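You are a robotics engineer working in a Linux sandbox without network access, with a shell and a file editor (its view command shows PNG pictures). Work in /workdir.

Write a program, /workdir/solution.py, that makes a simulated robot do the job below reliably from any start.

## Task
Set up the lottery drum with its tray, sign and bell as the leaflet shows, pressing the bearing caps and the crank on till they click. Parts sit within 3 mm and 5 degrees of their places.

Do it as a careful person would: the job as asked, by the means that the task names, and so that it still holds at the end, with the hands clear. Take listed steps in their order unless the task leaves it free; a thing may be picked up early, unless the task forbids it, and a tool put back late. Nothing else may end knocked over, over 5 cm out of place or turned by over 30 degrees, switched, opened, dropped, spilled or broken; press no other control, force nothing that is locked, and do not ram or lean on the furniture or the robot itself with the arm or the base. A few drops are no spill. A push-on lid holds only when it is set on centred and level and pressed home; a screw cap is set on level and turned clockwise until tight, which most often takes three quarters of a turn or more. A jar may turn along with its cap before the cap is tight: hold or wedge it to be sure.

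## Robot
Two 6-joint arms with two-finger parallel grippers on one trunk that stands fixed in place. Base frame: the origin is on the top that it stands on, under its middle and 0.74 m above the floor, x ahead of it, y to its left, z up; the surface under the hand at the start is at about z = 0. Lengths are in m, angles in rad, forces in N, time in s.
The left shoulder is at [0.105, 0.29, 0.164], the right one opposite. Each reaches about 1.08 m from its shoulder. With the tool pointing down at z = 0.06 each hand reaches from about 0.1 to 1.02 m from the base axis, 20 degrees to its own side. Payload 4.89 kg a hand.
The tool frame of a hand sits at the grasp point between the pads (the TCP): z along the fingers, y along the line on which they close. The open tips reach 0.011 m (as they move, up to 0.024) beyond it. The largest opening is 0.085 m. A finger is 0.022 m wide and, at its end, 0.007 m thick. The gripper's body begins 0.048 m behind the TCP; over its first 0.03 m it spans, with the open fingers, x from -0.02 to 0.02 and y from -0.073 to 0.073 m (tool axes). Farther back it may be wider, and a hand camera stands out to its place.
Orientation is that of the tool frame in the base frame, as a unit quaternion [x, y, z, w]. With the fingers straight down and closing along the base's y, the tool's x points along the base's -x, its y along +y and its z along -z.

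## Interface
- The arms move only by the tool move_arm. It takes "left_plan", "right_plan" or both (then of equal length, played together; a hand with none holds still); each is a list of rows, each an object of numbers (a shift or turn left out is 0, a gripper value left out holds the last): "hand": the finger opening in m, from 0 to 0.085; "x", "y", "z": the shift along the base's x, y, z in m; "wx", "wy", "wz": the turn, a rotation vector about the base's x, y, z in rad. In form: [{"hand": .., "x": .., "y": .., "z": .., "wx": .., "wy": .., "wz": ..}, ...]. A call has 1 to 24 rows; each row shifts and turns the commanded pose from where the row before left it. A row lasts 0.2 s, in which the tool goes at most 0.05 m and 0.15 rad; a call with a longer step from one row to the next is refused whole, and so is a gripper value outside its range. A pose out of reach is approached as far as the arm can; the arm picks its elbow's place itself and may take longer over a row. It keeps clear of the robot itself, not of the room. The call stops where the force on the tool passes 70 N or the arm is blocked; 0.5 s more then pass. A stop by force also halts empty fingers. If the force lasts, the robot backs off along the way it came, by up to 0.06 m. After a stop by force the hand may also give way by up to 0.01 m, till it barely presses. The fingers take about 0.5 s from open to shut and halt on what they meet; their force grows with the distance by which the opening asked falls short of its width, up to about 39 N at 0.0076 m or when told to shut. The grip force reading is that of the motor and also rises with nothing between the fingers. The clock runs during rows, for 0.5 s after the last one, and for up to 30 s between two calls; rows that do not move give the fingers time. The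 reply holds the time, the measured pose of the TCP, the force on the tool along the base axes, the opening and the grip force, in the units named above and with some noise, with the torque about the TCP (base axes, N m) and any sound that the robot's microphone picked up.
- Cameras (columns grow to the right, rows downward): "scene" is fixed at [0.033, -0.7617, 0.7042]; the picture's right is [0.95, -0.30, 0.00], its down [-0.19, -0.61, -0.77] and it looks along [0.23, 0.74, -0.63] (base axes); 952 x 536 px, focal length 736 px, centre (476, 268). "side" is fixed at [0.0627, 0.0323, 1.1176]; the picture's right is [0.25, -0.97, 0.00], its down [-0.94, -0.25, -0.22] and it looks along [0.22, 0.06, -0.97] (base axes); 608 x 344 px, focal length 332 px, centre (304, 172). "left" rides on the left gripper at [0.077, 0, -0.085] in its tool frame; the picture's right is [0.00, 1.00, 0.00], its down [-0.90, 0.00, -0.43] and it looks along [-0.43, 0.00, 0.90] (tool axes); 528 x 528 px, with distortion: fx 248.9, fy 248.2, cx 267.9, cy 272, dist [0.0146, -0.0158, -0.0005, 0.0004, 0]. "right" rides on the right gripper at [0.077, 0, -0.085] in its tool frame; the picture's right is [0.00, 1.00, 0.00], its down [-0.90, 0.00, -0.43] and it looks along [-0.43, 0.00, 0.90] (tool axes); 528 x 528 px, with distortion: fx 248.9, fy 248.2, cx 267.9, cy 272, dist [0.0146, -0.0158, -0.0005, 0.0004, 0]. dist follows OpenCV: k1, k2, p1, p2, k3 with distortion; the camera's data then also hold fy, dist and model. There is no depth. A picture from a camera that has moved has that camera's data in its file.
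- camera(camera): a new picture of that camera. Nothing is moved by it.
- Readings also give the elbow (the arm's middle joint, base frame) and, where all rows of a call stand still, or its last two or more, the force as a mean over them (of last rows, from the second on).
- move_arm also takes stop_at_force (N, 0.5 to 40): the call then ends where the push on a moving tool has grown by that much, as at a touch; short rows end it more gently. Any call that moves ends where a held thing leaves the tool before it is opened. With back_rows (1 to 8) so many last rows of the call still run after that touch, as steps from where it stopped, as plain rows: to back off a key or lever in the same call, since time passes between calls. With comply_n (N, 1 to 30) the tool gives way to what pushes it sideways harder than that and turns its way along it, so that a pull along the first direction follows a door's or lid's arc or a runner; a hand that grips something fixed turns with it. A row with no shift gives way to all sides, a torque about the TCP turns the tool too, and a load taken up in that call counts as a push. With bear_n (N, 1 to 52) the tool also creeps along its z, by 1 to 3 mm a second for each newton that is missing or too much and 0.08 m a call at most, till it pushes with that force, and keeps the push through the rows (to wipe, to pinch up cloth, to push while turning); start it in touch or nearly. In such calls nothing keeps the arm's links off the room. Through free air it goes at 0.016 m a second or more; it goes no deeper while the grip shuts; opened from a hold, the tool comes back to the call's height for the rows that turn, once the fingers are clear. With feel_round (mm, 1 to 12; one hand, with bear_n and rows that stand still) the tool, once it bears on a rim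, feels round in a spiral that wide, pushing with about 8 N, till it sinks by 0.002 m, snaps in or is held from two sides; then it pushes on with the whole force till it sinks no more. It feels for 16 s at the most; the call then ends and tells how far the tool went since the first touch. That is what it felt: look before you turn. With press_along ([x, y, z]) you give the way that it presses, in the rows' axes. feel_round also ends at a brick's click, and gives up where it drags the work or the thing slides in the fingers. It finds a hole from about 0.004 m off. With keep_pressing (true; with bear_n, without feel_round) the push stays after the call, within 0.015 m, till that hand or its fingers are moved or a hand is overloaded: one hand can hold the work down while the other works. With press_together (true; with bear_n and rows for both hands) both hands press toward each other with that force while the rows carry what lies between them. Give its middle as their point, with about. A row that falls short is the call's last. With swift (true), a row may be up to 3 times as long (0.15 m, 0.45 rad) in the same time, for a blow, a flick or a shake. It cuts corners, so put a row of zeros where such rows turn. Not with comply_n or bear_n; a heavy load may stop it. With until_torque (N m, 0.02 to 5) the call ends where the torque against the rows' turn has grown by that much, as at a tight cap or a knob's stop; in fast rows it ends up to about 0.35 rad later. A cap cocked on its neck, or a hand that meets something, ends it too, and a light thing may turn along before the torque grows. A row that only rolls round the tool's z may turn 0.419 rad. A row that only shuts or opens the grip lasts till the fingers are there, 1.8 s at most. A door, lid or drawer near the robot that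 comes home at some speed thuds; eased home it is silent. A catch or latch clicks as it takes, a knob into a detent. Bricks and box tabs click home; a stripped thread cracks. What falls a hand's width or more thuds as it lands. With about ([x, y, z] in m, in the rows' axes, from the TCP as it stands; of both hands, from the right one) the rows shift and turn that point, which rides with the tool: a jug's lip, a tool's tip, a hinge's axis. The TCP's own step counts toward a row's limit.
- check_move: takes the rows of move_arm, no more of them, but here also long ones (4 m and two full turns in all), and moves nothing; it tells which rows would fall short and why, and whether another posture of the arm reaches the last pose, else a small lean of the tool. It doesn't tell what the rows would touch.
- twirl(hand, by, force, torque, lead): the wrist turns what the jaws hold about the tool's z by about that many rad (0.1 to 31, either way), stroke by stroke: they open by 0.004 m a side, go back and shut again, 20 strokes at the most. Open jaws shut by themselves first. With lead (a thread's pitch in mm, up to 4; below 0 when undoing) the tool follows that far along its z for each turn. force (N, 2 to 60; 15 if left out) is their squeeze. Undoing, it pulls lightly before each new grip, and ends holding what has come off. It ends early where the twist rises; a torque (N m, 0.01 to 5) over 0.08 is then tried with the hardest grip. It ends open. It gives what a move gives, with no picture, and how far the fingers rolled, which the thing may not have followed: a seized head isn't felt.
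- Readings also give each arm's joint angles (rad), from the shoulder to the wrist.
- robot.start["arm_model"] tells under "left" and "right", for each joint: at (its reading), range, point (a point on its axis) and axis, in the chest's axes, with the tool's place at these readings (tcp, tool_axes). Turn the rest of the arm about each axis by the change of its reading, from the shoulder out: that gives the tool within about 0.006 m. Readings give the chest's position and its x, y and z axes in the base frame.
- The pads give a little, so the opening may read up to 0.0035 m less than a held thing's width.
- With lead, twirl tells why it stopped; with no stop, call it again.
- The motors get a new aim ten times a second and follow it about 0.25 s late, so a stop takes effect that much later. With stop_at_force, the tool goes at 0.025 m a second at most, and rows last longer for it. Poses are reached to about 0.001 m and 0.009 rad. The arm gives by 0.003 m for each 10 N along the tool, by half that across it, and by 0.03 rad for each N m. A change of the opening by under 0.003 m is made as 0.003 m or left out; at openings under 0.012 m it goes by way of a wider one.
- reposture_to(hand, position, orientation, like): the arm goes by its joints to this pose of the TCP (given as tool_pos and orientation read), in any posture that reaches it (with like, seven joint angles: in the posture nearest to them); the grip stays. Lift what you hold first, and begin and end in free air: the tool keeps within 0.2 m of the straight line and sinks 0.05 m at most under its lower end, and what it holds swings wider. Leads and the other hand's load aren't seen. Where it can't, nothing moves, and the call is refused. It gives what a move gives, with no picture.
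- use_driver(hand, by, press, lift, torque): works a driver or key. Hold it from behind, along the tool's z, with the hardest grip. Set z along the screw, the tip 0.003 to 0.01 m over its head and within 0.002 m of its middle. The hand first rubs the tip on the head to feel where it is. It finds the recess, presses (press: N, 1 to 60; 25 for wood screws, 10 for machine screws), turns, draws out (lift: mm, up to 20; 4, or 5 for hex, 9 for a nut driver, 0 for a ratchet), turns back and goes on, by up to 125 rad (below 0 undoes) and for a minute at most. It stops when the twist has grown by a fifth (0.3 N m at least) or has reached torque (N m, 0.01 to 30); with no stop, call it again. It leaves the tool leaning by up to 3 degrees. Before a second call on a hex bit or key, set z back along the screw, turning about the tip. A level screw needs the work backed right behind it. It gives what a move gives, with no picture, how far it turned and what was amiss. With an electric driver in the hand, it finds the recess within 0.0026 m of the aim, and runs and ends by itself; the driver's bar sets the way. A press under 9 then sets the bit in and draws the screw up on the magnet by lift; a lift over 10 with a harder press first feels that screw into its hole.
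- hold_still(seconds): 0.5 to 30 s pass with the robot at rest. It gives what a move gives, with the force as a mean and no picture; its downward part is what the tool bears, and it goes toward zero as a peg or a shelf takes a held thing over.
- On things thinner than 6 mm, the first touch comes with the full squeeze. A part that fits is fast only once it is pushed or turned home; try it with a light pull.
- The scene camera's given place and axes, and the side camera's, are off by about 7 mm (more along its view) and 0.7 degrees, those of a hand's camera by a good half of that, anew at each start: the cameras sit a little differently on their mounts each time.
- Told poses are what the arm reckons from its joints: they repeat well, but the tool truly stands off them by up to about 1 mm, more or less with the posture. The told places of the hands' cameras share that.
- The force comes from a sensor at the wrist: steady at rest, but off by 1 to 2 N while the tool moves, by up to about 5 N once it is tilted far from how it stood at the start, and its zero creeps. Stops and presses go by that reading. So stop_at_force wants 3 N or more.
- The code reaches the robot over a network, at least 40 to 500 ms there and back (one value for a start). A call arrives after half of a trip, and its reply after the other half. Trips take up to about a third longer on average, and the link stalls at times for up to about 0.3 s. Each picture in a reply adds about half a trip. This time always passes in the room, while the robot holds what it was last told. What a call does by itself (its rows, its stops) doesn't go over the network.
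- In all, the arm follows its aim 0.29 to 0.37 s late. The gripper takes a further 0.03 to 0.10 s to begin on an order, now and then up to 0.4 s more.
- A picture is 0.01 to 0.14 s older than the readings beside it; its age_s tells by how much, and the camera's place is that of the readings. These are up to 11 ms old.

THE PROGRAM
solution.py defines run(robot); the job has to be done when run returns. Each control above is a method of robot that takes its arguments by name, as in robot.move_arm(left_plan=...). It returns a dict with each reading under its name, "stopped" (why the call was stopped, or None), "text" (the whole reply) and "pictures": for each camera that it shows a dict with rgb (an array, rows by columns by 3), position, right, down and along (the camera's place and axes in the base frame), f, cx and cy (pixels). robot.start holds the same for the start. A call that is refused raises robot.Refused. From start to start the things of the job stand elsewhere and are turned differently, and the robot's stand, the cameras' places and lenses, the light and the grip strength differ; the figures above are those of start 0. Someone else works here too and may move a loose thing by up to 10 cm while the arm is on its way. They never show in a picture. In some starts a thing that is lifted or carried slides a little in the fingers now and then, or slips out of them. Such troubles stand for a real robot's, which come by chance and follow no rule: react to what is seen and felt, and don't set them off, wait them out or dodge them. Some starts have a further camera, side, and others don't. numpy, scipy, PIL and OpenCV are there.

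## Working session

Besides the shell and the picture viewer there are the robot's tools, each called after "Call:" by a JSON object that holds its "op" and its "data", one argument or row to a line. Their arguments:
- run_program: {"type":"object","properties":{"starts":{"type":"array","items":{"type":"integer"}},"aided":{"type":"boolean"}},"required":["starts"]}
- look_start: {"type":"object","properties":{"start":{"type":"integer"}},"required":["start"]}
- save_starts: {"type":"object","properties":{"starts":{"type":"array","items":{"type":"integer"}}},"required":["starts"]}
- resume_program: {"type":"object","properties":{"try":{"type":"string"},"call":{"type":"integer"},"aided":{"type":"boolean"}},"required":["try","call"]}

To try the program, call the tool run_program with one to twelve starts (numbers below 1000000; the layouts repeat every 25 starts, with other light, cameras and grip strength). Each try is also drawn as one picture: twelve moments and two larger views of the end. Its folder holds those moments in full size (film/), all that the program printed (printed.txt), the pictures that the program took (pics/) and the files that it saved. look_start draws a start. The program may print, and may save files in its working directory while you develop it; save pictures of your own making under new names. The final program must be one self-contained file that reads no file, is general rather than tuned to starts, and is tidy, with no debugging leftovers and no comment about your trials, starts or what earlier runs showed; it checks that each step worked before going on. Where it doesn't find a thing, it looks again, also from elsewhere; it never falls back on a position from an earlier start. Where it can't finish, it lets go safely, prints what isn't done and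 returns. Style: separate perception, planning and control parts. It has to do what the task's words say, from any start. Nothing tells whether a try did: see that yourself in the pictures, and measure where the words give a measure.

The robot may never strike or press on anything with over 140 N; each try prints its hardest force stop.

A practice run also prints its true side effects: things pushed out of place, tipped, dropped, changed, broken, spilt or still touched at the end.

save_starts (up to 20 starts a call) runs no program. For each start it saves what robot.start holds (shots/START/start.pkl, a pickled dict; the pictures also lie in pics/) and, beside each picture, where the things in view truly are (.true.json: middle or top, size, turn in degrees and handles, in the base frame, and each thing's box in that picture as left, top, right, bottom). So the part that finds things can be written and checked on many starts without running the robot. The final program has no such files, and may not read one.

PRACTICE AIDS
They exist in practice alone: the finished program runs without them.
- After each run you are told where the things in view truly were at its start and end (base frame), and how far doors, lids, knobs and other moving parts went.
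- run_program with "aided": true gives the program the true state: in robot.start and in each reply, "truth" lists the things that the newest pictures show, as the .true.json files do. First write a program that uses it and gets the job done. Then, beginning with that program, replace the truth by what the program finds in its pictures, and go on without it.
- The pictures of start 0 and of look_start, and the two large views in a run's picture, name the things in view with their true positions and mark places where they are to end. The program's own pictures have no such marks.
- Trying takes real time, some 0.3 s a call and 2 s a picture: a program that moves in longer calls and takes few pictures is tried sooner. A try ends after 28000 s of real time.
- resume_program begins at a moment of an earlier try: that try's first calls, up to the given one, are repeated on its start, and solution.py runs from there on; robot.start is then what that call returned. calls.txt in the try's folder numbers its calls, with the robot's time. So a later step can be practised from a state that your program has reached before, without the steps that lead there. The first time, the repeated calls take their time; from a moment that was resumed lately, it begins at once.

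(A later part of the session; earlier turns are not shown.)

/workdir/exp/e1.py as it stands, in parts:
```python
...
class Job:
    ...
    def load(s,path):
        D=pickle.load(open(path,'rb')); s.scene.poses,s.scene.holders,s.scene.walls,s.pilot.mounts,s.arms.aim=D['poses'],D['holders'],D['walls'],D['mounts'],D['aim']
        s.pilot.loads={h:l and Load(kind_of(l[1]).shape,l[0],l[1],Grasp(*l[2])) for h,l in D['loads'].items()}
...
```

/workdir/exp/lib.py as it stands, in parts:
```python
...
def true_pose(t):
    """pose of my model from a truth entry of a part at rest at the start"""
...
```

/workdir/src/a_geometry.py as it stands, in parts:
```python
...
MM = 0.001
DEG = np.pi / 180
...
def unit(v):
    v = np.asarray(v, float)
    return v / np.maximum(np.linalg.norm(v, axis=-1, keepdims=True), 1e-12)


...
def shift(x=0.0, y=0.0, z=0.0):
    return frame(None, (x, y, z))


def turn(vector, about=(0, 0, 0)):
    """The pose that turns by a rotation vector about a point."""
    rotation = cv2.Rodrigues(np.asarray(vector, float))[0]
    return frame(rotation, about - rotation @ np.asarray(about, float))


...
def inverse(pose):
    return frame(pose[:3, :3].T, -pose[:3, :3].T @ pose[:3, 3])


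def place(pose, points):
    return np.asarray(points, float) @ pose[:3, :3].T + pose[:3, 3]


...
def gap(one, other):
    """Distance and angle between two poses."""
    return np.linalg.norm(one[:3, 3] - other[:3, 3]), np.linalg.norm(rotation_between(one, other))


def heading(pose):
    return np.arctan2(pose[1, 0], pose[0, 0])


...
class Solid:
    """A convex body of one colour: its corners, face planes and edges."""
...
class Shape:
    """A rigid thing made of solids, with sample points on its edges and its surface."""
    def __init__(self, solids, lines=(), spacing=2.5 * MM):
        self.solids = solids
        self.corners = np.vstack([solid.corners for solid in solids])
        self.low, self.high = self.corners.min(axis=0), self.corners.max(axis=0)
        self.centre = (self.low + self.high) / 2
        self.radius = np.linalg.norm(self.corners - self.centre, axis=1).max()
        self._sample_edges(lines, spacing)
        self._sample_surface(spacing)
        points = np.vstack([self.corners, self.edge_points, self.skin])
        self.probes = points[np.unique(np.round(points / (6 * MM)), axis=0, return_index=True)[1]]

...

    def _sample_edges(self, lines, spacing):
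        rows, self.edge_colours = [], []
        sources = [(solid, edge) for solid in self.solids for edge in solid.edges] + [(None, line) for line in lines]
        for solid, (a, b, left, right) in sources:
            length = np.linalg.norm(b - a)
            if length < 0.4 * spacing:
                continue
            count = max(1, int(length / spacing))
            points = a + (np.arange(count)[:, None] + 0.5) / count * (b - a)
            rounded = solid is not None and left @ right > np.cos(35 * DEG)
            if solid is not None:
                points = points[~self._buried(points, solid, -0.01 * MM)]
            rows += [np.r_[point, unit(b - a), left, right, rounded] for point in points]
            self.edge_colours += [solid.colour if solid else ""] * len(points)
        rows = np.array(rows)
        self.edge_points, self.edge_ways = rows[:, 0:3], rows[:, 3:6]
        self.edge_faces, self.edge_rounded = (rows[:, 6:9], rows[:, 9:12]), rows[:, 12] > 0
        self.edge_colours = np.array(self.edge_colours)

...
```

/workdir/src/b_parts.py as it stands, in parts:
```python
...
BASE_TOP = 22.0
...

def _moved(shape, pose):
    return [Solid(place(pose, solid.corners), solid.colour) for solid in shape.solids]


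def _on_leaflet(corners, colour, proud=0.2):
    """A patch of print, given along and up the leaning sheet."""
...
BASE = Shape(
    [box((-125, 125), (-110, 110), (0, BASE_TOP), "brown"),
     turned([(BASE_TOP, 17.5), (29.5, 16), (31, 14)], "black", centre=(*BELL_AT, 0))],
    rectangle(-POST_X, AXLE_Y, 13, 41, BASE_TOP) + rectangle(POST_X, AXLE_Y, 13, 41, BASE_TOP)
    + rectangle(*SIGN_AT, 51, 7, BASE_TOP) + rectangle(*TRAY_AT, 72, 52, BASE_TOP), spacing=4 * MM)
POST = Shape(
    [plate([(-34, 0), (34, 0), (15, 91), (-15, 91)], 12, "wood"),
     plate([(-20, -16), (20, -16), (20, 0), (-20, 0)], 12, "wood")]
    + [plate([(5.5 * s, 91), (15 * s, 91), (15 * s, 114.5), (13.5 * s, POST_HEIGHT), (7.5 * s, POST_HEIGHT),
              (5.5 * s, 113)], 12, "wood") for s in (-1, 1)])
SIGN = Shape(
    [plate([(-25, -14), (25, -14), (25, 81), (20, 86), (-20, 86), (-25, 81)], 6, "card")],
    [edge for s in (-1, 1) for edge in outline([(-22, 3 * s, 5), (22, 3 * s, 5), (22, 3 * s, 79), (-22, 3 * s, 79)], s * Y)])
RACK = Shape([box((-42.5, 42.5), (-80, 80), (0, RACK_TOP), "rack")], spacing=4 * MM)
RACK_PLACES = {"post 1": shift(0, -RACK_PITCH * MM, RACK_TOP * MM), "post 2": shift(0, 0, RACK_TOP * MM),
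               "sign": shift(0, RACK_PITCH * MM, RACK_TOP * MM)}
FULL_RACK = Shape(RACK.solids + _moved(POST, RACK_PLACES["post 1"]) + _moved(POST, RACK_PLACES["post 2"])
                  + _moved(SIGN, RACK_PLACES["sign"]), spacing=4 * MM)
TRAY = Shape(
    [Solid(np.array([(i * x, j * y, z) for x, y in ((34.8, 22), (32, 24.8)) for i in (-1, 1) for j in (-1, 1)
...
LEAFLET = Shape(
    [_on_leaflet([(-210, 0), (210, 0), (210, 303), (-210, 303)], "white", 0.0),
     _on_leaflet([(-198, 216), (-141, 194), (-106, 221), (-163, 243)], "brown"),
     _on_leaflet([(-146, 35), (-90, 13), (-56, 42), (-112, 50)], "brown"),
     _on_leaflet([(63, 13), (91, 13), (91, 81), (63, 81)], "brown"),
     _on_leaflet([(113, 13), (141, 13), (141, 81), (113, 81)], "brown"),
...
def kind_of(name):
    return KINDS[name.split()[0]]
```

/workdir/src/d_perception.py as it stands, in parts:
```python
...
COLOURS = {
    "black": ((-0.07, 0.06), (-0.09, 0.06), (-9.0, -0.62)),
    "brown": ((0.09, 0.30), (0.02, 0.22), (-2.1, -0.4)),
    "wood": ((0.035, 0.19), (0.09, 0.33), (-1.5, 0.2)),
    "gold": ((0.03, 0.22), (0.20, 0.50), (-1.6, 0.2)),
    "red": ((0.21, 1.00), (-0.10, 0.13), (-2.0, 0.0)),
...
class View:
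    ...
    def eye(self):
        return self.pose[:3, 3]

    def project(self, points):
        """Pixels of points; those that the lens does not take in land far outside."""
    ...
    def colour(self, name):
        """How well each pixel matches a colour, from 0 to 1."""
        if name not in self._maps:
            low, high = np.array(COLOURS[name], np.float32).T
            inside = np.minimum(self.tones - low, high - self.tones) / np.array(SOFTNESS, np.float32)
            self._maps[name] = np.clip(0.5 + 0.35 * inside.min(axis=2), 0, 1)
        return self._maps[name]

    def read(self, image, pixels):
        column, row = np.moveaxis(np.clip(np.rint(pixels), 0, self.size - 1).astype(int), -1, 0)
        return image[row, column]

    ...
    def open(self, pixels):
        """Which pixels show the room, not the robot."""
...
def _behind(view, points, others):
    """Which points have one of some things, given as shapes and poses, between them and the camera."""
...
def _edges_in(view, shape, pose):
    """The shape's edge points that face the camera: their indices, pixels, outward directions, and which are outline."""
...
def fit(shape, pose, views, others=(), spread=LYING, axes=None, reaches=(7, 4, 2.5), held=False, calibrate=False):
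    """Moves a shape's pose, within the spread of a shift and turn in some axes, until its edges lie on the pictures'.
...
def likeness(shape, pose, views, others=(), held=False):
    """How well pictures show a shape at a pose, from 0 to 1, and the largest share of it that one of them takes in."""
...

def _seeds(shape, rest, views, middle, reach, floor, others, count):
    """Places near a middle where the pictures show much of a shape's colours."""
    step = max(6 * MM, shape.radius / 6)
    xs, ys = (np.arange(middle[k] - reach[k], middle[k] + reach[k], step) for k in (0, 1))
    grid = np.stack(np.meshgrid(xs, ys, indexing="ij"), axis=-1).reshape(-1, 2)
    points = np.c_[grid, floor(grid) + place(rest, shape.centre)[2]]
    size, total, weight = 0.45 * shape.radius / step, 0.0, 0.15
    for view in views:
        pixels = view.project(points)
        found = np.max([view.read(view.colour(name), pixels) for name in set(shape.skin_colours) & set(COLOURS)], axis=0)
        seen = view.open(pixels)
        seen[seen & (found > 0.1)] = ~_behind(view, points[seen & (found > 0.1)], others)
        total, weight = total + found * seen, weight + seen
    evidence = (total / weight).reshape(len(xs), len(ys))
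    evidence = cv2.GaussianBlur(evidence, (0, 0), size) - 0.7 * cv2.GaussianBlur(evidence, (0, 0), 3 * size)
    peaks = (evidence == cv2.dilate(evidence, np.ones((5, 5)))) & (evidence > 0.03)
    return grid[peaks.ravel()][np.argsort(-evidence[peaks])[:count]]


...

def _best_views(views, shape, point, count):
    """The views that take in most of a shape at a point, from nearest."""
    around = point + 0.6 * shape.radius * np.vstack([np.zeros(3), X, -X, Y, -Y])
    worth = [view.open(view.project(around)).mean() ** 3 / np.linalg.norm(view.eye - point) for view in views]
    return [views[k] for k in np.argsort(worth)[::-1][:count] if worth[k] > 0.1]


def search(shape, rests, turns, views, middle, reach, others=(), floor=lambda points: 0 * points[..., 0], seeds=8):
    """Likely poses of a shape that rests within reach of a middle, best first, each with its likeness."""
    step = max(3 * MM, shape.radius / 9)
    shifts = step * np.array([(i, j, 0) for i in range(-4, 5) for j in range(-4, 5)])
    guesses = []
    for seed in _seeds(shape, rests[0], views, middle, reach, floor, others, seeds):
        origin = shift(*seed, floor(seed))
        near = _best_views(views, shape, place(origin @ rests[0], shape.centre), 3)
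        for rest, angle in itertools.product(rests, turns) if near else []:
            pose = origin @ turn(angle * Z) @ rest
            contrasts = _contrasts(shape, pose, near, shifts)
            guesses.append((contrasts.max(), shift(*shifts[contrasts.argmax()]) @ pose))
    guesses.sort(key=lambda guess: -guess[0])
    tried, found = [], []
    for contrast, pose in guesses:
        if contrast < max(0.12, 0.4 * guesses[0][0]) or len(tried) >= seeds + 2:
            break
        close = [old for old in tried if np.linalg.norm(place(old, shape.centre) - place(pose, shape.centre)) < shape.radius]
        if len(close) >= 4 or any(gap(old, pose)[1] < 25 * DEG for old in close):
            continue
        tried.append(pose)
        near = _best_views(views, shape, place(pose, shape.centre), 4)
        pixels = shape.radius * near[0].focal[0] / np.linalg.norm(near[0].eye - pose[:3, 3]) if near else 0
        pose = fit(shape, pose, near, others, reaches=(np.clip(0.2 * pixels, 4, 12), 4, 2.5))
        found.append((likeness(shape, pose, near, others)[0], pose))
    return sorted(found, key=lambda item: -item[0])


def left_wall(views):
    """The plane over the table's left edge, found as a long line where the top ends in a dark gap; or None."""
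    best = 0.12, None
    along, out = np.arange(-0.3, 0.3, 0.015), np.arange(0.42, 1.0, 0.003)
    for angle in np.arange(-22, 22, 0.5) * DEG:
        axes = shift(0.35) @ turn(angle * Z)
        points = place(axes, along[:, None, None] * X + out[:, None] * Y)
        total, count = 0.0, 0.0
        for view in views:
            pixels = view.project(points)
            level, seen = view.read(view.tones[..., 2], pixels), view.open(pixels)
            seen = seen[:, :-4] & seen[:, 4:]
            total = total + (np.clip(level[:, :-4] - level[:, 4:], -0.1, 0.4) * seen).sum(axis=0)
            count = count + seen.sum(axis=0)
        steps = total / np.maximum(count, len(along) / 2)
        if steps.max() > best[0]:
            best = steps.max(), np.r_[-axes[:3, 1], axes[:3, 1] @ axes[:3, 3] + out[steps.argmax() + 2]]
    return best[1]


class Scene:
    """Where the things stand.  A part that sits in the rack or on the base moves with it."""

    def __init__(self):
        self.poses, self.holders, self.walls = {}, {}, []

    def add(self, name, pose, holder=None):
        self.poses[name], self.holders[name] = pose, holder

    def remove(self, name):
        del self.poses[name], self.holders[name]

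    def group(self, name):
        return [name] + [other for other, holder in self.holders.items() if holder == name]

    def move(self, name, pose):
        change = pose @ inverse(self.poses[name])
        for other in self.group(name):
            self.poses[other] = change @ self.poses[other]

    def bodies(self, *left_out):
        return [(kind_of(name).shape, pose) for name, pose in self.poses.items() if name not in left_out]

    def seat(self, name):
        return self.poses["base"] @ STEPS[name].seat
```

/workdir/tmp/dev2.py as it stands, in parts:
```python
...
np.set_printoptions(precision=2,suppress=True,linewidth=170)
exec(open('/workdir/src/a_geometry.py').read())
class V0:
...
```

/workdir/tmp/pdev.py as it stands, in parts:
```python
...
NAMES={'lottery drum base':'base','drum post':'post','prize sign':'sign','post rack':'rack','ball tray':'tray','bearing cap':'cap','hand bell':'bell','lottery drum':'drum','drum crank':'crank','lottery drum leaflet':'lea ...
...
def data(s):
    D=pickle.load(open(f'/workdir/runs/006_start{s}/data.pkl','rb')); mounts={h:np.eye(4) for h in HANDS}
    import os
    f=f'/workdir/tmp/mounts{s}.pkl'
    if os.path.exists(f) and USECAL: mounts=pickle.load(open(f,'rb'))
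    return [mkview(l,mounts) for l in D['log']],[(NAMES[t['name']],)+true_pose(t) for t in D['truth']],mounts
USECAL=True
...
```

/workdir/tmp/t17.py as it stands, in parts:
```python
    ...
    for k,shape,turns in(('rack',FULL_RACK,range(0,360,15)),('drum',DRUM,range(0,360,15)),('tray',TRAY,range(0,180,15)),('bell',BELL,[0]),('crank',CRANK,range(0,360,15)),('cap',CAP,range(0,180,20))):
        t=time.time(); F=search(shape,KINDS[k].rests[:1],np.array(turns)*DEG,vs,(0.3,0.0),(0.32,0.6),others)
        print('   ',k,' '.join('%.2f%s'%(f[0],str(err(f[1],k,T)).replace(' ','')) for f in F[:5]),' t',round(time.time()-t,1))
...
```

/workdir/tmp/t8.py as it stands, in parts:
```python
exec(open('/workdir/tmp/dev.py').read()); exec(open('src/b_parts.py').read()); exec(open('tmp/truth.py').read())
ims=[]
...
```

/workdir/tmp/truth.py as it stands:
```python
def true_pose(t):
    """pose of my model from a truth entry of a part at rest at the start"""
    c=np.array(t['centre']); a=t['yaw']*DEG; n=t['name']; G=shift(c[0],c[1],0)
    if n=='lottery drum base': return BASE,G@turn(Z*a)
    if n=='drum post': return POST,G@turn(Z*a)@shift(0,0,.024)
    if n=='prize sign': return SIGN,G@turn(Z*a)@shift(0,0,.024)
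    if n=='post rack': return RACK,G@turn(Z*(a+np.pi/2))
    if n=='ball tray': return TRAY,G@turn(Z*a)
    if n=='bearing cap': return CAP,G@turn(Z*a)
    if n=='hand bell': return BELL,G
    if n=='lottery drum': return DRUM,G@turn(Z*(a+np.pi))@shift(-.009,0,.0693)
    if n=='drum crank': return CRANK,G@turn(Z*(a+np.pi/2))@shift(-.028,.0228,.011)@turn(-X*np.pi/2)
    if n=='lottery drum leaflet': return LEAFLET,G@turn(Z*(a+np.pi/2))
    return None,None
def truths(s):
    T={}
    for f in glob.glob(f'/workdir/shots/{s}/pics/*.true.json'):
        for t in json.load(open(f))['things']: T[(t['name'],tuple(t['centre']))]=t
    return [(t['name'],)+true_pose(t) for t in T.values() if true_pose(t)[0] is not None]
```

View /workdir/tmp/l0.png

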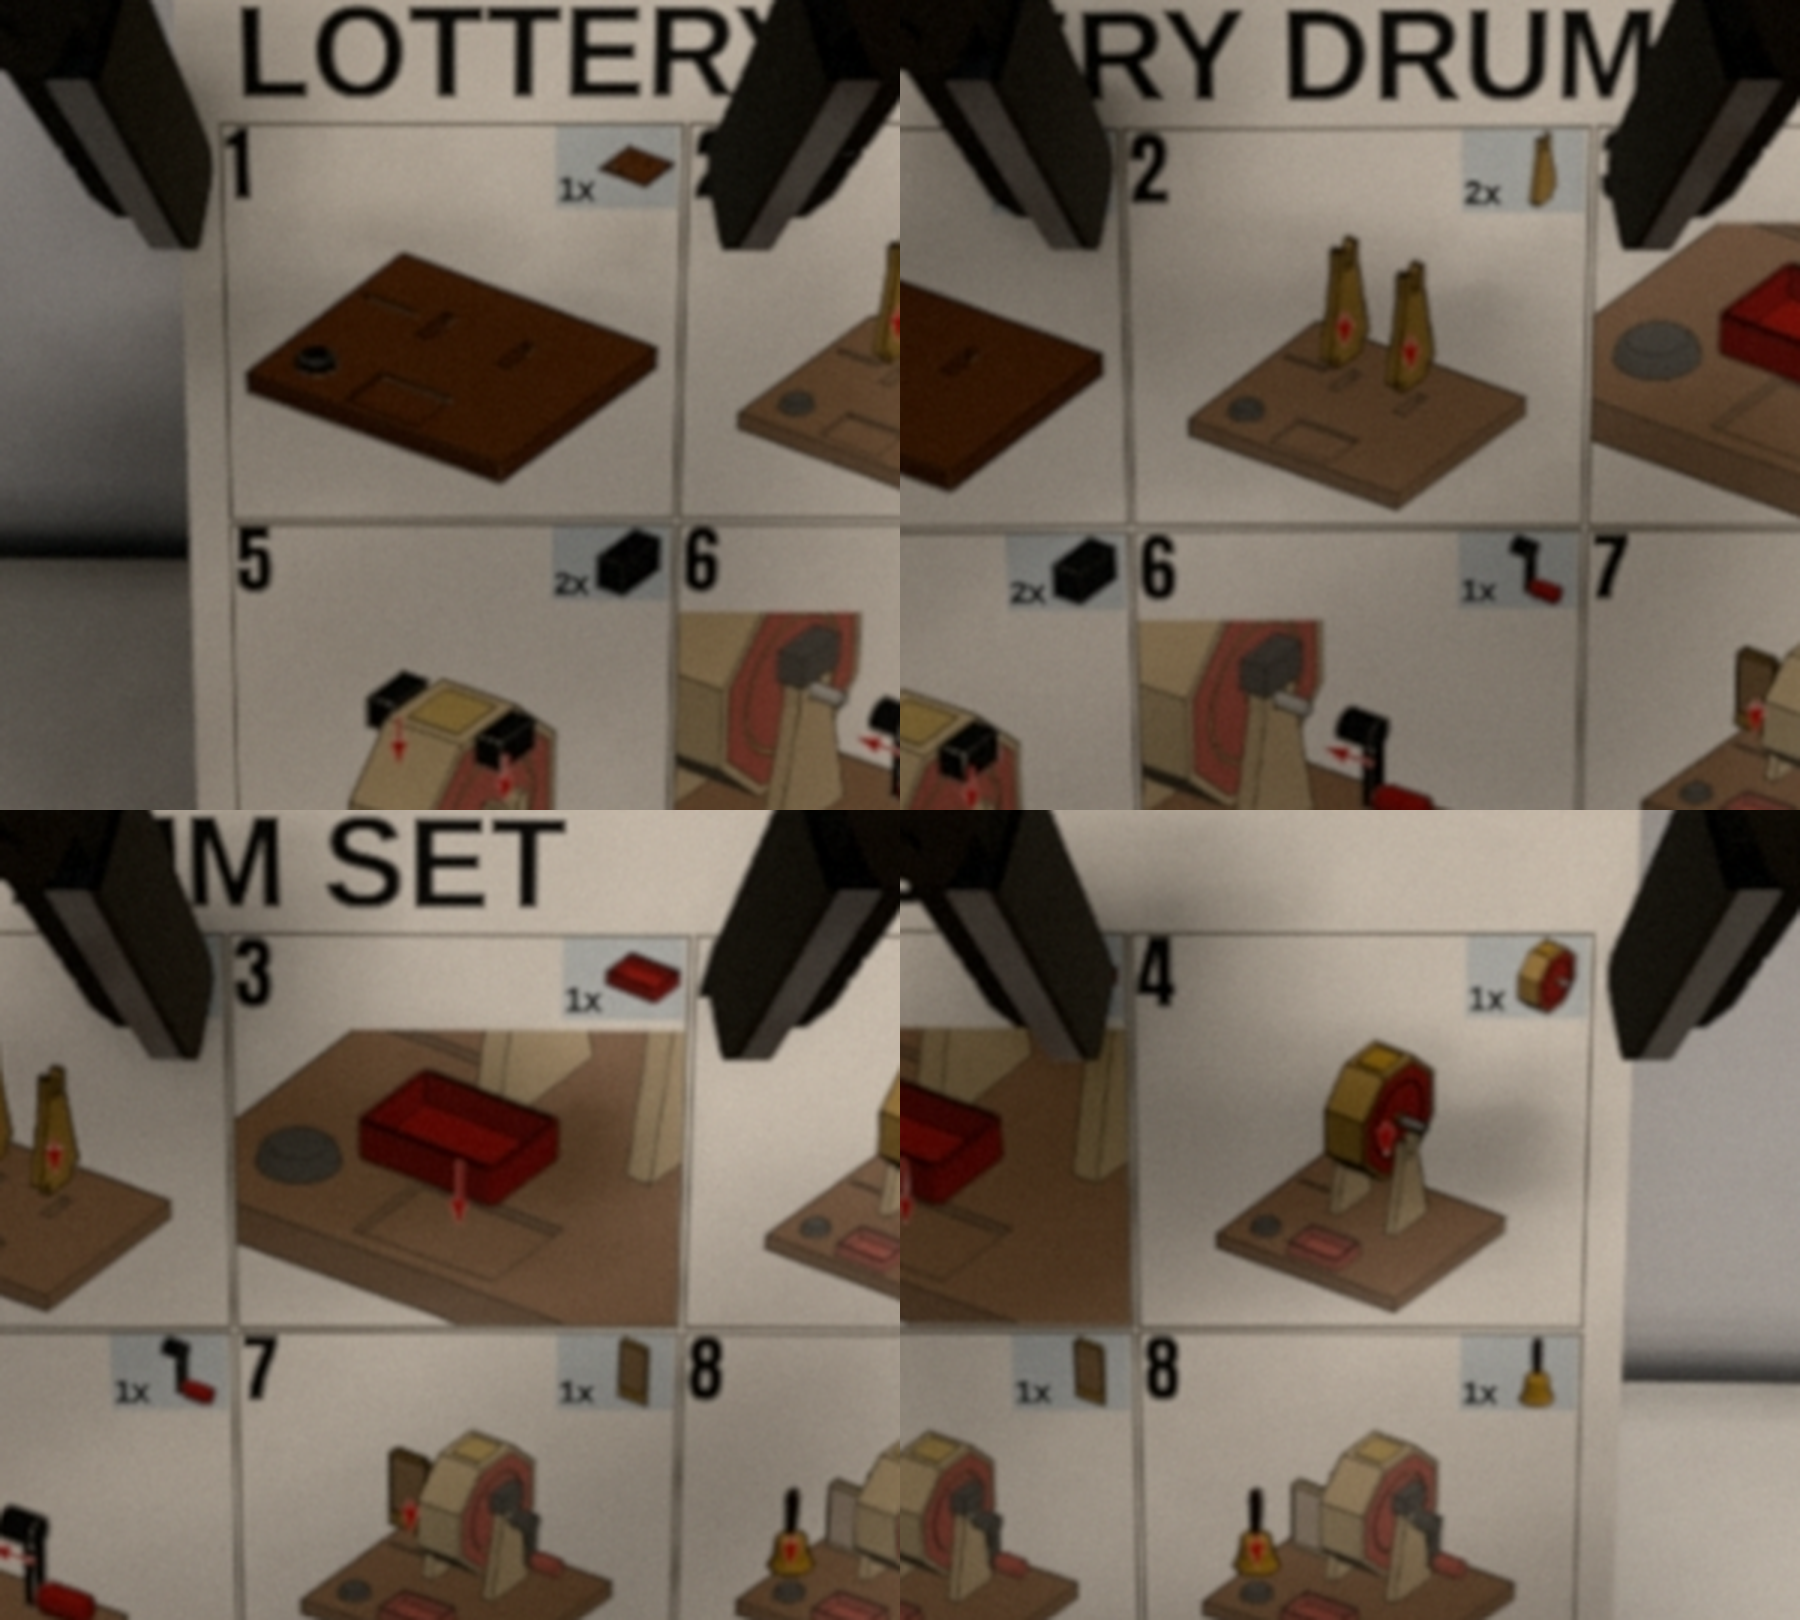

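```bash
cd /workdir && cat > tmp/t21.py <<'EOF'
exec(open('/workdir/tmp/pdev.py').read())
R={}
for s in range(25,37):
    D=pickle.load(open(f'/workdir/runs/006_start{s}/data.pkl','rb'))
    T=[(NAMES[t['name']],)+true_pose(t) for t in D['truth']]
    L=[t[2] for t in T if t[0]=='leaflet'][0]; r=D['log'][0]['read']
    print(s,'leaflet',L[:2,3],round(heading(L)/DEG,1),'origin in L',inverse(L)[:2,3],'hands',np.array(r['left_tool_pos']),np.array(r['right_tool_pos']),'caps',[t[2][:2,3] for t in T if t[0]=='cap'])
    for t in T: R.setdefault(t[0],[]).append(np.r_[(inverse(L)@t[2])[:2,3],t[2][:2,3]])
for k,v in R.items(): print(k,np.min(v,0),np.max(v,0))
EOF
python tmp/t21.py; cat tmp/t4.py
```

```text
25 leaflet [0.64 0.05] 6.0 origin in L [-0.64  0.02] hands [0.35 0.44 0.28] [ 0.56 -0.    0.24] caps [array([0.18, 0.06]), array([0.27, 0.34])]
26 leaflet [0.59 0.03] 11.0 origin in L [-0.59  0.08] hands [0.32 0.35 0.26] [0.47 0.03 0.32] caps [array([0.13, 0.18]), array([0.47, 0.35])]
27 leaflet [0.62 0.06] 10.0 origin in L [-0.62  0.05] hands [0.35 0.51 0.29] [0.38 0.06 0.29] caps [array([0.19, 0.34]), array([0.3 , 0.46])]
28 leaflet [0.56 0.05] 7.0 origin in L [-0.56  0.02] hands [0.35 0.44 0.31] [0.39 0.04 0.35] caps [array([0.14, 0.24]), array([0.1 , 0.14])]
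29 leaflet [0.61 0.04] 7.0 origin in L [-0.61  0.04] hands [0.45 0.34 0.28] [ 0.47 -0.01  0.26] caps [array([0.06, 0.16]), array([ 0.23, -0.05])]
30 leaflet [0.64 0.2 ] -8.0 origin in L [-0.6  -0.28] hands [0.17 0.81 0.32] [0.47 0.07 0.24] caps [array([0.38, 0.49]), array([0.27, 0.39])]
31 leaflet [0.59 0.  ] -1.0 origin in L [-0.59 -0.01] hands [0.38 0.46 0.32] [ 0.47 -0.01  0.27] caps [array([0.55, 0.3 ]), array([0.33, 0.2 ])]
32 leaflet [0.56 0.1 ] 9.0 origin in L [-0.57 -0.02] hands [0.39 0.52 0.32] [ 0.65 -0.28  0.27] caps [array([0.09, 0.02]), array([0.32, 0.48])]
33 leaflet [0.61 0.1 ] 8.0 origin in L [-0.62 -0.01] hands [0.38 0.52 0.35] [0.38 0.06 0.35] caps [array([0.39, 0.54]), array([0.2 , 0.25])]
34 leaflet [ 0.62 -0.1 ] -6.0 origin in L [-0.63  0.04] hands [0.41 0.39 0.31] [ 0.51 -0.28  0.27] caps [array([0.27, 0.12]), array([0.24, 0.25])]
35 leaflet [ 0.58 -0.03] 7.0 origin in L [-0.57  0.1 ] hands [0.36 0.43 0.29] [ 0.65 -0.28  0.29] caps [array([0.06, 0.12]), array([0.25, 0.35])]
36 leaflet [0.62 0.  ] -2.0 origin in L [-0.62 -0.02] hands [0.47 0.47 0.29] [0.47 0.03 0.29] caps [array([0.15, 0.11]), array([0.45, 0.19])]
base [-0.42 -0.05  0.2  -0.06] [-0.24  0.06  0.41  0.22]
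post [-0.34  0.1   0.21  0.01] [-0.16  0.35  0.51  0.45]
drum [-0.24 -0.29  0.36 -0.34] [-0.16 -0.21  0.46 -0.01]
tray [-0.52 -0.06  0.07 -0.05] [-0.19  0.42  0.5   0.62]
bell [-0.55 -0.38  0.1  -0.37] [-0.18 -0.14  0.48  0.05]
sign [-0.34  0.21  0.2   0.12] [-0.16  0.4   0.51  0.5 ]
cap [-0.53 -0.04  0.06 -0.05] [-0.05  0.46  0.55  0.54]
crank [-0.44 -0.22  0.18 -0.24] [-0.3  -0.05  0.34  0.21]
leaflet [ 0.    0.    0.56 -0.1 ] [0.   0.   0.64 0.2 ]
rack [-0.34  0.15  0.21  0.07] [-0.16  0.35  0.51  0.45]
exec(open('/workdir/tmp/dev.py').read())
for f in 'b_parts c_robot e_planning'.split(): exec(open(f'/workdir/src/{f}.py').read())
exec(open('tmp/truth.py').read())
NAMES={'lottery drum base':'base','drum post':'post','prize sign':'sign','post rack':'rack','ball tray':'tray','bearing cap':'cap','hand bell':'bell','lottery drum':'drum','drum crank':'crank','lottery drum leaflet':'leaflet'}
def world(s):
    W={}
    for n,sh,P in truths(s):
        k=NAMES[n]; nm=k
        if k in('post','cap'): nm=k+(' 2' if k+' 1' in W else ' 1')
        W[nm]=(k,P)
    return W
def spaces(W,without,wall=0.60):
    L=W['leaflet'][1]; walls=[np.r_[-L[:3,0],L[:3,0]@L[:3,3]+0.10],np.r_[-L[:3,1],L[:3,1]@L[:3,3]+wall]]
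    bodies=[(KINDS[k].shape,P) for n,(k,P) in W.items() if n not in without]+[(MAST,SAME)]
    return {h:Space(h,walls,bodies) for h in HANDS}
if __name__=='__main__':
  for s in range(12):
    W=world(s); B=W['base'][1]; print('start',s,B[:2,3],round(heading(B)/DEG))
    for n,(k,seat) in STEPS.items():
        if n not in W: print('   missing',n); continue
        K=KINDS[k]; t=time.time(); T=[B@seat@tw for tw in K.twins]
        if k=='crank': T=[W[n][1]]
        c=plan_carry(spaces(W,[n]),K,W[n][1],T)
        if c is None: print('   ',n,W[n][1][:2,3],'NONE',round(time.time()-t,1))
        elif c.cost>1.3: print('   ',n,W[n][1][:2,3],c.hand,round(c.cost,2),'w',c.grasp.width,c.opening,'slants',round(slant(W[n][1]@c.grasp.tool)/DEG),round(slant(c.target@c.grasp.tool)/DEG),round(time.time()-t,1))
        W[n]=(k,B@seat)
```

```bash
cd /workdir && cp -r src src_bak1 && python - <<'EOF'
import re
def sub(f,a,b):
    s=open(f).read(); assert s.count(a)==1,(f,a,s.count(a)); open(f,'w').write(s.replace(a,b))
g='src/a_geometry.py'
sub(g,'''        self.solids = solids
        self.corners = np.vstack''','''        self.solids, self.lines = solids, lines
        self.corners = np.vstack''')
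sub(g,'''        self._sample_edges(lines, spacing)
''','''        self._sample_edges(spacing)
''')
sub(g,'def _sample_edges(self, lines, spacing):','def _sample_edges(self, spacing):')
sub(g,'''        sources = [(solid, edge) for solid in self.solids for edge in solid.edges] + [(None, line) for line in lines]
        for solid, (a, b, left, right) in sources:''','''        sources = [(solid, edge) for solid in self.solids for edge in solid.edges]
        for solid, (a, b, left, right) in sources + [(None, line) for line in self.lines]:''')
open(g,'a').write('''

def joined(*pieces):
    """One shape out of several, each given with its pose."""
    solids = [Solid(place(pose, solid.corners), solid.colour) for shape, pose in pieces for solid in shape.solids]
    lines = [(*place(pose, line[:2]), *(line[2:] @ pose[:3, :3].T)) for shape, pose in pieces for line in shape.lines]
    return Shape(solids, lines, spacing=4 * MM)
''')
b='src/b_parts.py'
sub(b,'''def _moved(shape, pose):
    return [Solid(place(pose, solid.corners), solid.colour) for solid in shape.solids]


''','')
sub(b,'''FULL_RACK = Shape(RACK.solids + _moved(POST, RACK_PLACES["post 1"]) + _moved(POST, RACK_PLACES["post 2"])
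                  + _moved(SIGN, RACK_PLACES["sign"]), spacing=4 * MM)
''','''FULL_RACK = joined((RACK, np.eye(4)), *zip((POST, POST, SIGN), RACK_PLACES.values()))
''')
p='src/d_perception.py'
s=open(p).read()
i=s.index('def _seeds('); j=s.index('def _best_views(')
s=s[:i]+'''# A patch of the table: the pose of its middle, and how far it reaches along that pose's x and y.
Area = namedtuple("Area", "middle reach")


def grid_of(area, step):
    xs, ys = (np.arange(-reach, reach + step / 2, step) for reach in area.reach)
    return place(area.middle, xs[:, None, None] * X + ys[:, None] * Y)


def _colourful(shape, height, views, grid, step, others, count):
    """The points of a grid at which the pictures show most of a shape's colours."""
    points, total, weight = grid.reshape(-1, 3) + height * Z, 0.0, 0.15
    for view in views:
        pixels = view.project(points)
        found = np.max([view.read(view.colour(name), pixels) for name in set(shape.skin_colours) & set(COLOURS)], axis=0)
        seen = view.open(pixels)
        seen[seen & (found > 0.1)] = ~_behind(view, points[seen & (found > 0.1)], others)
        total, weight = total + found * seen, weight + seen
    evidence, size = (total / weight).reshape(grid.shape[:2]), 0.45 * shape.radius / step
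    evidence = cv2.GaussianBlur(evidence, (0, 0), size) - 0.7 * cv2.GaussianBlur(evidence, (0, 0), 3 * size)
    peaks = (evidence == cv2.dilate(evidence, np.ones((5, 5)))) & (evidence > 0.03)
    return grid[peaks][np.argsort(-evidence[peaks])[:count]]


def _contrasts(shape, pose, views, shifts):
    """For a pose under each of some shifts: how much more the shape's colours lie within its outline than around it."""
    total, weight = np.zeros(len(shifts)), 0.25
    for view in views:
        facing = (shape.skin_normals * unit(place(inverse(pose), view.eye) - shape.skin)).sum(axis=1) > 0.3
        facing = np.flatnonzero(facing & np.isin(shape.skin_colours, list(COLOURS)))
        facing = facing[::max(1, len(facing) // 120)]
        picked, _, across, rim = _edges_in(view, shape, pose)
        rim = np.flatnonzero(rim & np.isin(shape.edge_colours[picked], list(COLOURS)))
        rim = rim[::max(1, len(rim) // 60)]
        margin = np.clip(0.12 * shape.radius * view.focal[0] / np.linalg.norm(place(pose, shape.centre) - view.eye), 2.5, 9)
        means = []
        for points, out, names in ((shape.skin[facing], 0.0, shape.skin_colours[facing]),
                                   (shape.edge_points[picked[rim]], margin * across[rim], shape.edge_colours[picked[rim]])):
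            spots, found, counted = view.project(place(pose, points) + shifts[:, None]) + out, 0.0, 1e-6
            seen = view.open(spots)
            for name in set(names):
                own = names == name
                share = 1 / np.sqrt(own.sum())
                found = found + share * (view.read(view.colour(name), spots[:, own]) * seen[:, own]).sum(axis=1)
                counted = counted + share * seen[:, own].sum(axis=1)
            means.append((found / counted, seen.mean(axis=1) if len(names) else 0.0))
        total += (means[0][0] - 0.8 * means[1][0]) * means[0][1] ** 2
        weight += means[0][1] ** 2
    return total / weight


'''+s[j:]
i=s.index('def search('); j=s.index('def left_wall(')
s=s[:i]+'''def _refined(shape, guesses, views, others, count):
    """Fits the most promising of some guessed poses.  Gives them best first, each with its likeness."""
    guesses, tried, found = sorted(guesses, key=lambda guess: -guess[0]), [], []
    for contrast, pose in guesses:
        if contrast < max(0.12, 0.4 * guesses[0][0]) or len(tried) >= count:
            break
        close = [old for old in tried if np.linalg.norm(place(old, shape.centre) - place(pose, shape.centre)) < shape.radius]
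        if len(close) >= max(4, count // 4) or any(gap(old, pose)[1] < 25 * DEG for old in close):
            continue
        tried.append(pose)
        near = _best_views(views, shape, place(pose, shape.centre), 4)
        pixels = shape.radius * near[0].focal[0] / np.linalg.norm(near[0].eye - pose[:3, 3]) if near else 0
        pose = fit(shape, pose, near, others, reaches=(np.clip(0.2 * pixels, 4, 12), 4, 2.5))
        found.append((likeness(shape, pose, near, others)[0], pose))
    return sorted(found, key=lambda item: -item[0])


def search(shape, rests, turns, views, area, others=(), floor=lambda points: 0 * points[..., 0], seeds=8):
    """Likely poses of a shape that rests in an area, best first, each with its likeness."""
    step = max(6 * MM, shape.radius / 6)
    grid = grid_of(area, step)
    grid[..., 2] = floor(grid)
    shifts = max(3 * MM, shape.radius / 9) * np.array([(i, j, 0) for i in range(-4, 5) for j in range(-4, 5)])
    guesses = []
    for seed in _colourful(shape, place(rests[0], shape.centre)[2], views, grid, step, others, seeds):
        near = _best_views(views, shape, seed + place(rests[0], shape.centre), 3)
        for rest, angle in itertools.product(rests, turns) if near else []:
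            pose = shift(*seed) @ turn(angle * Z) @ rest
            contrasts = _contrasts(shape, pose, near, shifts)
            guesses.append((contrasts.max(), shift(*shifts[contrasts.argmax()]) @ pose))
    return _refined(shape, guesses, views, others, seeds + 2 * len(rests))


def search_leaflet(views):
    """The likeliest pose of the leaflet, which stands beyond the kit and faces the robot, with its likeness."""
    middle = shift(0.6, 0.05)
    shifts, guesses = grid_of(Area(np.eye(4), (0.14, 0.36)), 8 * MM).reshape(-1, 3), []
    for angle in np.arange(-20, 21, 4) * DEG:
        contrasts = _contrasts(LEAFLET, middle @ turn(angle * Z), views, shifts)
        guesses.append((contrasts.max(), shift(*shifts[contrasts.argmax()]) @ middle @ turn(angle * Z)))
    return (_refined(LEAFLET, guesses, views, (), 1) or [(0.0, None)])[0]


'''+s[j:]
open(p,'w').write(s)
EOF
cat > tmp/t11.py <<'EOF'
exec(open('/workdir/tmp/pdev.py').read()); USECAL=False
for s in map(int,sys.argv[1:]):
    V,T,M=data(s); L=[t[2] for t in T if t[0]=='leaflet'][0]
    w=left_wall([v for v in V if v.hand=='left' and v.tag in('start','risen')])
    out=[]
    for tags in(('start','risen','ahead'),('ahead',)):
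        t=time.time(); sc,P=search_leaflet([v for v in V if v.tag in tags])
        out.append((round(float(sc),2),None if P is None else np.r_[(inverse(L)@P)[:2,3]*1000,heading(inverse(L)@P)/DEG],round(time.time()-t,1)))
    print(s,'wall',round(w@np.r_[L[:3,3],1]*1000),round((np.arctan2(w[0],-w[1])-heading(L))/DEG,1),out)
EOF
python tmp/t11.py $(seq 25 36)
```

```text
25 wall 564 -0.5 [(0.62, array([-1.41, -0.08,  0.18]), 4.2), (0.66, array([ 0.24, -1.56, -0.06]), 0.6)]
26 wall 605 0.5 [(0.6, array([ 3.8 , -4.51,  0.27]), 3.5), (0.63, array([ 5.07, -3.69,  0.54]), 0.7)]
27 wall 644 -0.0 [(0.69, array([0.12, 3.76, 0.25]), 3.3), (0.73, array([-1.36,  2.78,  0.06]), 0.5)]
28 wall 568 -0.5 [(0.63, array([4.36, 3.03, 1.53]), 3.7), (0.68, array([6.36, 8.14, 0.8 ]), 0.6)]
29 wall 613 5.0 [(0.59, array([ 1.16, -3.65,  0.4 ]), 4.0), (0.64, array([ 1.71, -3.  , -0.05]), 0.6)]
30 wall 602 -0.0 [(0.59, array([4.71, 2.29, 0.07]), 3.3), (0.69, array([5.82, 2.97, 0.23]), 0.7)]
31 wall 525 -6.5 [(0.63, array([ 2.78, -4.79,  0.44]), 3.6), (0.65, array([ 3.02, -4.44,  0.66]), 0.6)]
32 wall 580 0.5 [(0.63, array([ 3.39, -2.05,  0.99]), 3.0), (0.61, array([ 6.8 , -1.97,  0.47]), 0.6)]
33 wall 641 0.5 [(0.61, array([ 2.56, -5.31, -0.7 ]), 3.5), (0.56, array([ 1.48, -5.01, -0.32]), 0.7)]
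34 wall 596 -0.5 [(0.66, array([-1.5 ,  3.81,  0.89]), 3.3), (0.71, array([-0.26,  4.4 ,  1.05]), 0.6)]
35 wall 656 1.5 [(0.59, array([3.28, 2.35, 0.27]), 3.0), (0.59, array([3.3 , 2.64, 0.08]), 0.7)]
36 wall 635 -0.5 [(0.69, array([ 2.45, -1.99,  0.91]), 3.5), (0.71, array([4.04, 1.13, 0.49]), 0.6)]
```

```bash
cd /workdir && python - <<'EOF'
p='src/d_perception.py'
s=open(p).read()
i=s.index('def left_wall('); j=s.index('class Scene:')
s=s[:i]+'''def walls_around(leaflet, views):
    """The planes of the wall behind the leaflet and, if a long dark gap shows it, of the one at the table's left edge."""
    along, out = np.arange(-0.55, 0.05, 0.015), np.arange(0.45, 0.9, 0.003)
    walls, best = [np.r_[-leaflet[:3, 0], leaflet[:3, 0] @ leaflet[:3, 3] + 0.09]], 0.1
    for angle in np.arange(-2, 2.1, 0.5) * DEG:
        axes = leaflet @ turn(angle * Z)
        points = place(axes, along[:, None, None] * X + out[:, None] * Y)
        total, count = 0.0, 0.0
        for view in views:
            pixels = view.project(points)
            level, seen = view.read(view.tones[..., 2], pixels), view.open(pixels)
            seen = seen[:, :-4] & seen[:, 4:]
            total = total + (np.clip(level[:, :-4] - level[:, 4:], -0.1, 0.4) * seen).sum(axis=0)
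            count = count + seen.sum(axis=0)
        steps = total / np.maximum(count, len(along) / 2)
        if steps.max() > best:
            best, walls[1:] = steps.max(), [np.r_[-axes[:3, 1], axes[:3, 1] @ axes[:3, 3] + out[steps.argmax() + 2]]]
    return walls


'''+s[j:]
s=s.replace('''    def bodies(self, *left_out):''','''    def whole(self, name):
        """The shape of a thing together with all that sits on it."""
        group, into = self.group(name), inverse(self.poses[name])
        return joined(*[(kind_of(part).shape, into @ self.poses[part]) for part in group]) if group[1:] else kind_of(name).shape

    def floor(self, points):
        """The height of what lies under some points: the table or the base."""
        if "base" not in self.poses:
            return 0 * points[..., 0]
        return BASE_TOP * MM * np.all(np.abs(place(inverse(self.poses["base"]), points)[..., :2]) < BASE.high[:2], axis=-1)

    def bodies(self, *left_out):''')
open(p,'w').write(s)
EOF
cat > tmp/t11.py <<'EOF'
exec(open('/workdir/tmp/pdev.py').read()); USECAL=False
for s in map(int,sys.argv[1:]):
    V,T,M=data(s); L=[t[2] for t in T if t[0]=='leaflet'][0]
    sc,P=search_leaflet([v for v in V if v.tag in('ahead',)])
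    out=[]
    for tags in(('start','risen'),('start','risen','over')):
        W=walls_around(P,[v for v in V if v.hand=='left' and v.tag in tags]); w=W[-1]
        out+=[len(W),round(w@np.r_[L[:3,3],1]*1000),round((np.arctan2(w[0],-w[1])-heading(L))/DEG,1)]
    print(s,out)
EOF
python tmp/t11.py $(seq 25 36)
sed -i 's/vs,(0.3,0.0),(0.32,0.6),others)/vs,Area([t[2] for t in T if t[0]=="leaflet"][0]@shift(-0.29,0.035),(0.33,0.5)),others)/' tmp/t17.py; (python tmp/t17.py 25 26 27 28 29 30 > tmp/o1.txt &  python tmp/t17.py 31 32 33 34 35 36 > tmp/o2.txt; wait); cat tmp/o1.txt tmp/o2.txt
```

```text
25 [2, 559, np.float64(-0.1), 2, 565, np.float64(-0.1)]
26 [2, 605, np.float64(0.5), 2, 605, np.float64(0.5)]
27 [2, 645, np.float64(0.1), 2, 645, np.float64(0.1)]
28 [2, 569, np.float64(-0.2), 2, 566, np.float64(-1.2)]
29 [2, 609, np.float64(1.9), 2, 606, np.float64(1.9)]
30 [2, 603, np.float64(-0.3), 2, 606, np.float64(0.2)]
31 [2, 533, np.float64(-1.3), 2, 545, np.float64(-1.3)]
32 [2, 580, np.float64(0.5), 2, 577, np.float64(-0.0)]
33 [2, 643, np.float64(0.7), 2, 640, np.float64(0.2)]
34 [2, 598, np.float64(-0.9), 2, 598, np.float64(-0.9)]
35 [2, 660, np.float64(2.1), 2, 660, np.float64(2.1)]
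36 [2, 637, np.float64(-0.0), 2, 634, np.float64(-0.5)]
25 13
    rack 0.75(1,1) 0.57(1,179) 0.40(3,26) 0.34(785,28) 0.34(6,150)  t 8.5
    drum 0.84(2,0) 0.74(1,180) 0.27(8,149) 0.27(12,28) 0.24(480,104)  t 4.0
    tray 0.75(1,1) 0.52(4,10) 0.47(10,90) 0.36(8,21)  t 0.9
    bell 0.71(1,0)  t 0.5
    crank 0.81(1,0) 0.42(26,25) 0.30(151,13) 0.22(136,76) 0.18(129,48)  t 2.5
    cap 0.83(2,0) 0.81(1,2) 0.53(311,55) 0.52(2,27) 0.49(1,29)  t 1.2
26 13
    rack 0.73(1,0) 0.48(2,175) 0.28(1,157) 0.28(10,24) 0.27(744,177)  t 8.6
    drum 0.72(1,0) 0.63(1,180) 0.32(8,23) 0.25(6,149) 0.23(270,92)  t 4.2
    tray 0.77(1,0) 0.38(5,30) 0.36(4,27) 0.35(1,65)  t 0.7
    bell 0.68(1,0) 0.33(315,0)  t 0.5
    crank 0.58(5,0) 0.40(26,23) 0.28(347,174) 0.26(80,82) 0.26(132,3)  t 3.3
    cap 0.92(1,0) 0.76(1,0) 0.59(146,85) 0.59(2,27) 0.53(150,77)  t 1.3
27 13
    rack 0.76(1,0) 0.55(0,180) 0.34(11,24) 0.31(785,169) 0.29(528,77)  t 9.0
    drum 0.73(1,0) 0.68(1,180) 0.26(5,32) 0.25(6,145) 0.20(523,58)  t 4.5
    tray 0.73(3,1) 0.66(2,5) 0.40(10,79) 0.38(2,59)  t 0.7
    bell 0.71(1,0)  t 0.5
    crank 0.75(2,0) 0.42(455,37) 0.37(400,62) 0.36(38,34) 0.35(212,37)  t 2.4
    cap 0.88(1,0) 0.88(2,0) 0.68(2,13) 0.56(1,17) 0.55(7,35)  t 1.1
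28 13
    rack 0.59(4,5) 0.41(6,173) 0.35(700,24) 0.35(686,22) 0.32(7,163)  t 6.4
    drum 0.75(1,0) 0.55(1,178) 0.34(1,164) 0.28(3,26) 0.25(451,67)  t 4.0
    tray 0.81(1,0) 0.45(1,16) 0.42(7,24) 0.36(2,63)  t 0.6
    bell 0.59(3,0)  t 0.4
    crank 0.70(2,0) 0.38(160,3) 0.35(34,32) 0.29(112,119) 0.22(129,27)  t 2.0
    cap 0.72(1,0) 0.66(1,5) 0.37(8,34) 0.34(426,28) 0.34(371,44)  t 1.1
29 13
    rack 0.79(1,0) 0.57(1,180) 0.36(11,158) 0.33(11,25) 0.30(770,27)  t 6.4
    drum 0.81(2,0) 0.77(2,180) 0.36(7,27) 0.31(2,154) 0.25(272,107)  t 3.5
    tray 0.86(1,0) 0.60(14,90) 0.43(3,25) 0.42(6,30)  t 0.5
    bell 0.73(2,0)  t 0.4
    crank 0.82(1,1) 0.53(260,167) 0.51(14,17) 0.43(289,113) 0.37(34,31)  t 2.3
    cap 0.91(1,0) 0.89(1,0) 0.76(1,11) 0.63(3,15) 0.50(2,36)  t 1.9
30 13
    rack 0.73(2,1) 0.49(2,179) 0.28(747,168) 0.23(7,155) 0.22(46,25)  t 6.7
    drum 0.70(1,0) 0.65(1,180) 0.27(3,164) 0.27(4,17) 0.24(470,103)  t 3.8
    tray 0.73(1,0) 0.67(1,6) 0.48(5,16) 0.46(13,89)  t 0.6
    bell 0.67(2,0)  t 0.4
    crank 0.76(1,1) 0.33(14,18) 0.28(29,30) 0.27(456,140) 0.22(269,60)  t 2.2
    cap 0.77(1,0) 0.75(1,1) 0.37(2,51) 0.37(7,40) 0.37(12,88)  t 1.1
31 13
    rack 0.71(2,0) 0.51(2,180) 0.29(53,27) 0.27(749,5) 0.21(514,13)  t 7.7
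    drum 0.75(2,0) 0.67(2,180) 0.36(4,10) 0.26(512,88) 0.23(513,96)  t 5.0
    tray 0.75(3,0) 0.36(6,24) 0.34(8,25) 0.29(4,62)  t 0.7
    bell 0.62(2,0)  t 0.5
    crank 0.77(1,1) 0.40(25,25) 0.36(188,59) 0.30(415,71) 0.29(271,35)  t 3.2
    cap 0.74(2,0) 0.42(110,54) 0.39(117,70) 0.35(449,61) 0.35(468,82)  t 1.4
32 13
    rack 0.79(1,0) 0.47(3,177) 0.38(4,31) 0.36(750,7) 0.34(767,178)  t 8.2
    drum 0.79(1,0) 0.73(1,180) 0.29(2,26) 0.29(279,71) 0.29(473,73)  t 4.3
    tray 0.81(1,0) 0.42(2,24) 0.39(3,33) 0.37(4,40)  t 0.7
    bell 0.74(1,0)  t 0.4
    crank 0.82(1,0) 0.40(34,33) 0.39(227,34) 0.38(323,85) 0.30(113,22)  t 3.5
    cap 0.81(1,1) 0.60(4,17) 0.52(217,56) 0.42(216,87) 0.42(12,66)  t 1.3
33 13
    rack 0.76(1,0) 0.54(1,180) 0.36(3,30) 0.36(752,177) 0.28(11,150)  t 7.9
    drum 0.78(1,0) 0.47(3,170) 0.43(4,172) 0.40(6,21) 0.30(288,89)  t 4.8
    tray 0.85(2,0) 0.53(4,18) 0.41(1,33) 0.33(11,89)  t 0.7
    bell 0.72(1,0)  t 0.4
    crank 0.84(1,0) 0.41(17,23) 0.40(179,11) 0.37(357,147) 0.34(35,32)  t 2.8
    cap 0.83(1,0) 0.58(6,25) 0.53(661,61) 0.50(666,45) 0.46(664,6)  t 1.2
34 13
    rack 0.80(1,0) 0.57(1,180) 0.39(4,27) 0.32(4,150) 0.27(643,170)  t 4.9
    drum 0.78(1,0) 0.71(1,180) 0.30(254,122) 0.28(246,55) 0.25(6,160)  t 4.2
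    tray 0.90(2,1) 0.89(2,1) 0.43(3,32) 0.42(5,36)  t 0.7
    bell 0.66(2,0)  t 0.4
    crank 0.66(2,1) 0.43(17,18) 0.32(658,9) 0.30(623,114) 0.27(168,70)  t 2.4
    cap 0.82(2,1) 0.67(4,2) 0.42(1,42) 0.42(2,35) 0.39(390,75)  t 1.2
35 9
    rack 0.65(3,1) 0.44(11,177) 0.32(2,22) 0.31(772,6) 0.27(824,175)  t 5.4
    drum 0.74(1,1) 0.68(1,179) 0.32(2,20) 0.22(537,94) 0.22(5,142)  t 4.3
    tray 0.72(2,0) 0.45(5,18) 0.36(6,60) 0.30(12,88)  t 0.6
    bell 0.76(1,0)  t 0.3
    crank 0.79(1,0) 0.33(37,33) 0.30(332,156) 0.27(163,111) 0.26(181,47)  t 2.3
    cap 0.67(1,2) 0.66(2,3) 0.54(6,16) 0.52(127,24) 0.52(389,49)  t 1.0
36 13
    rack 0.72(2,0) 0.48(4,174) 0.37(784,168) 0.33(17,24) 0.33(760,12)  t 5.3
    drum 0.75(0,0) 0.72(0,180) 0.26(5,152) 0.25(2,29) 0.24(508,92)  t 4.9
    tray 0.85(1,1) 0.37(5,25) 0.37(8,28) 0.32(5,48)  t 0.6
    bell 0.67(1,0)  t 0.4
    crank 0.82(1,1) 0.36(29,30) 0.36(226,16) 0.35(37,32) 0.23(203,59)  t 2.4
    cap 0.91(0,1) 0.85(1,0) 0.54(5,17) 0.52(240,14) 0.46(7,20)  t 1.2
```

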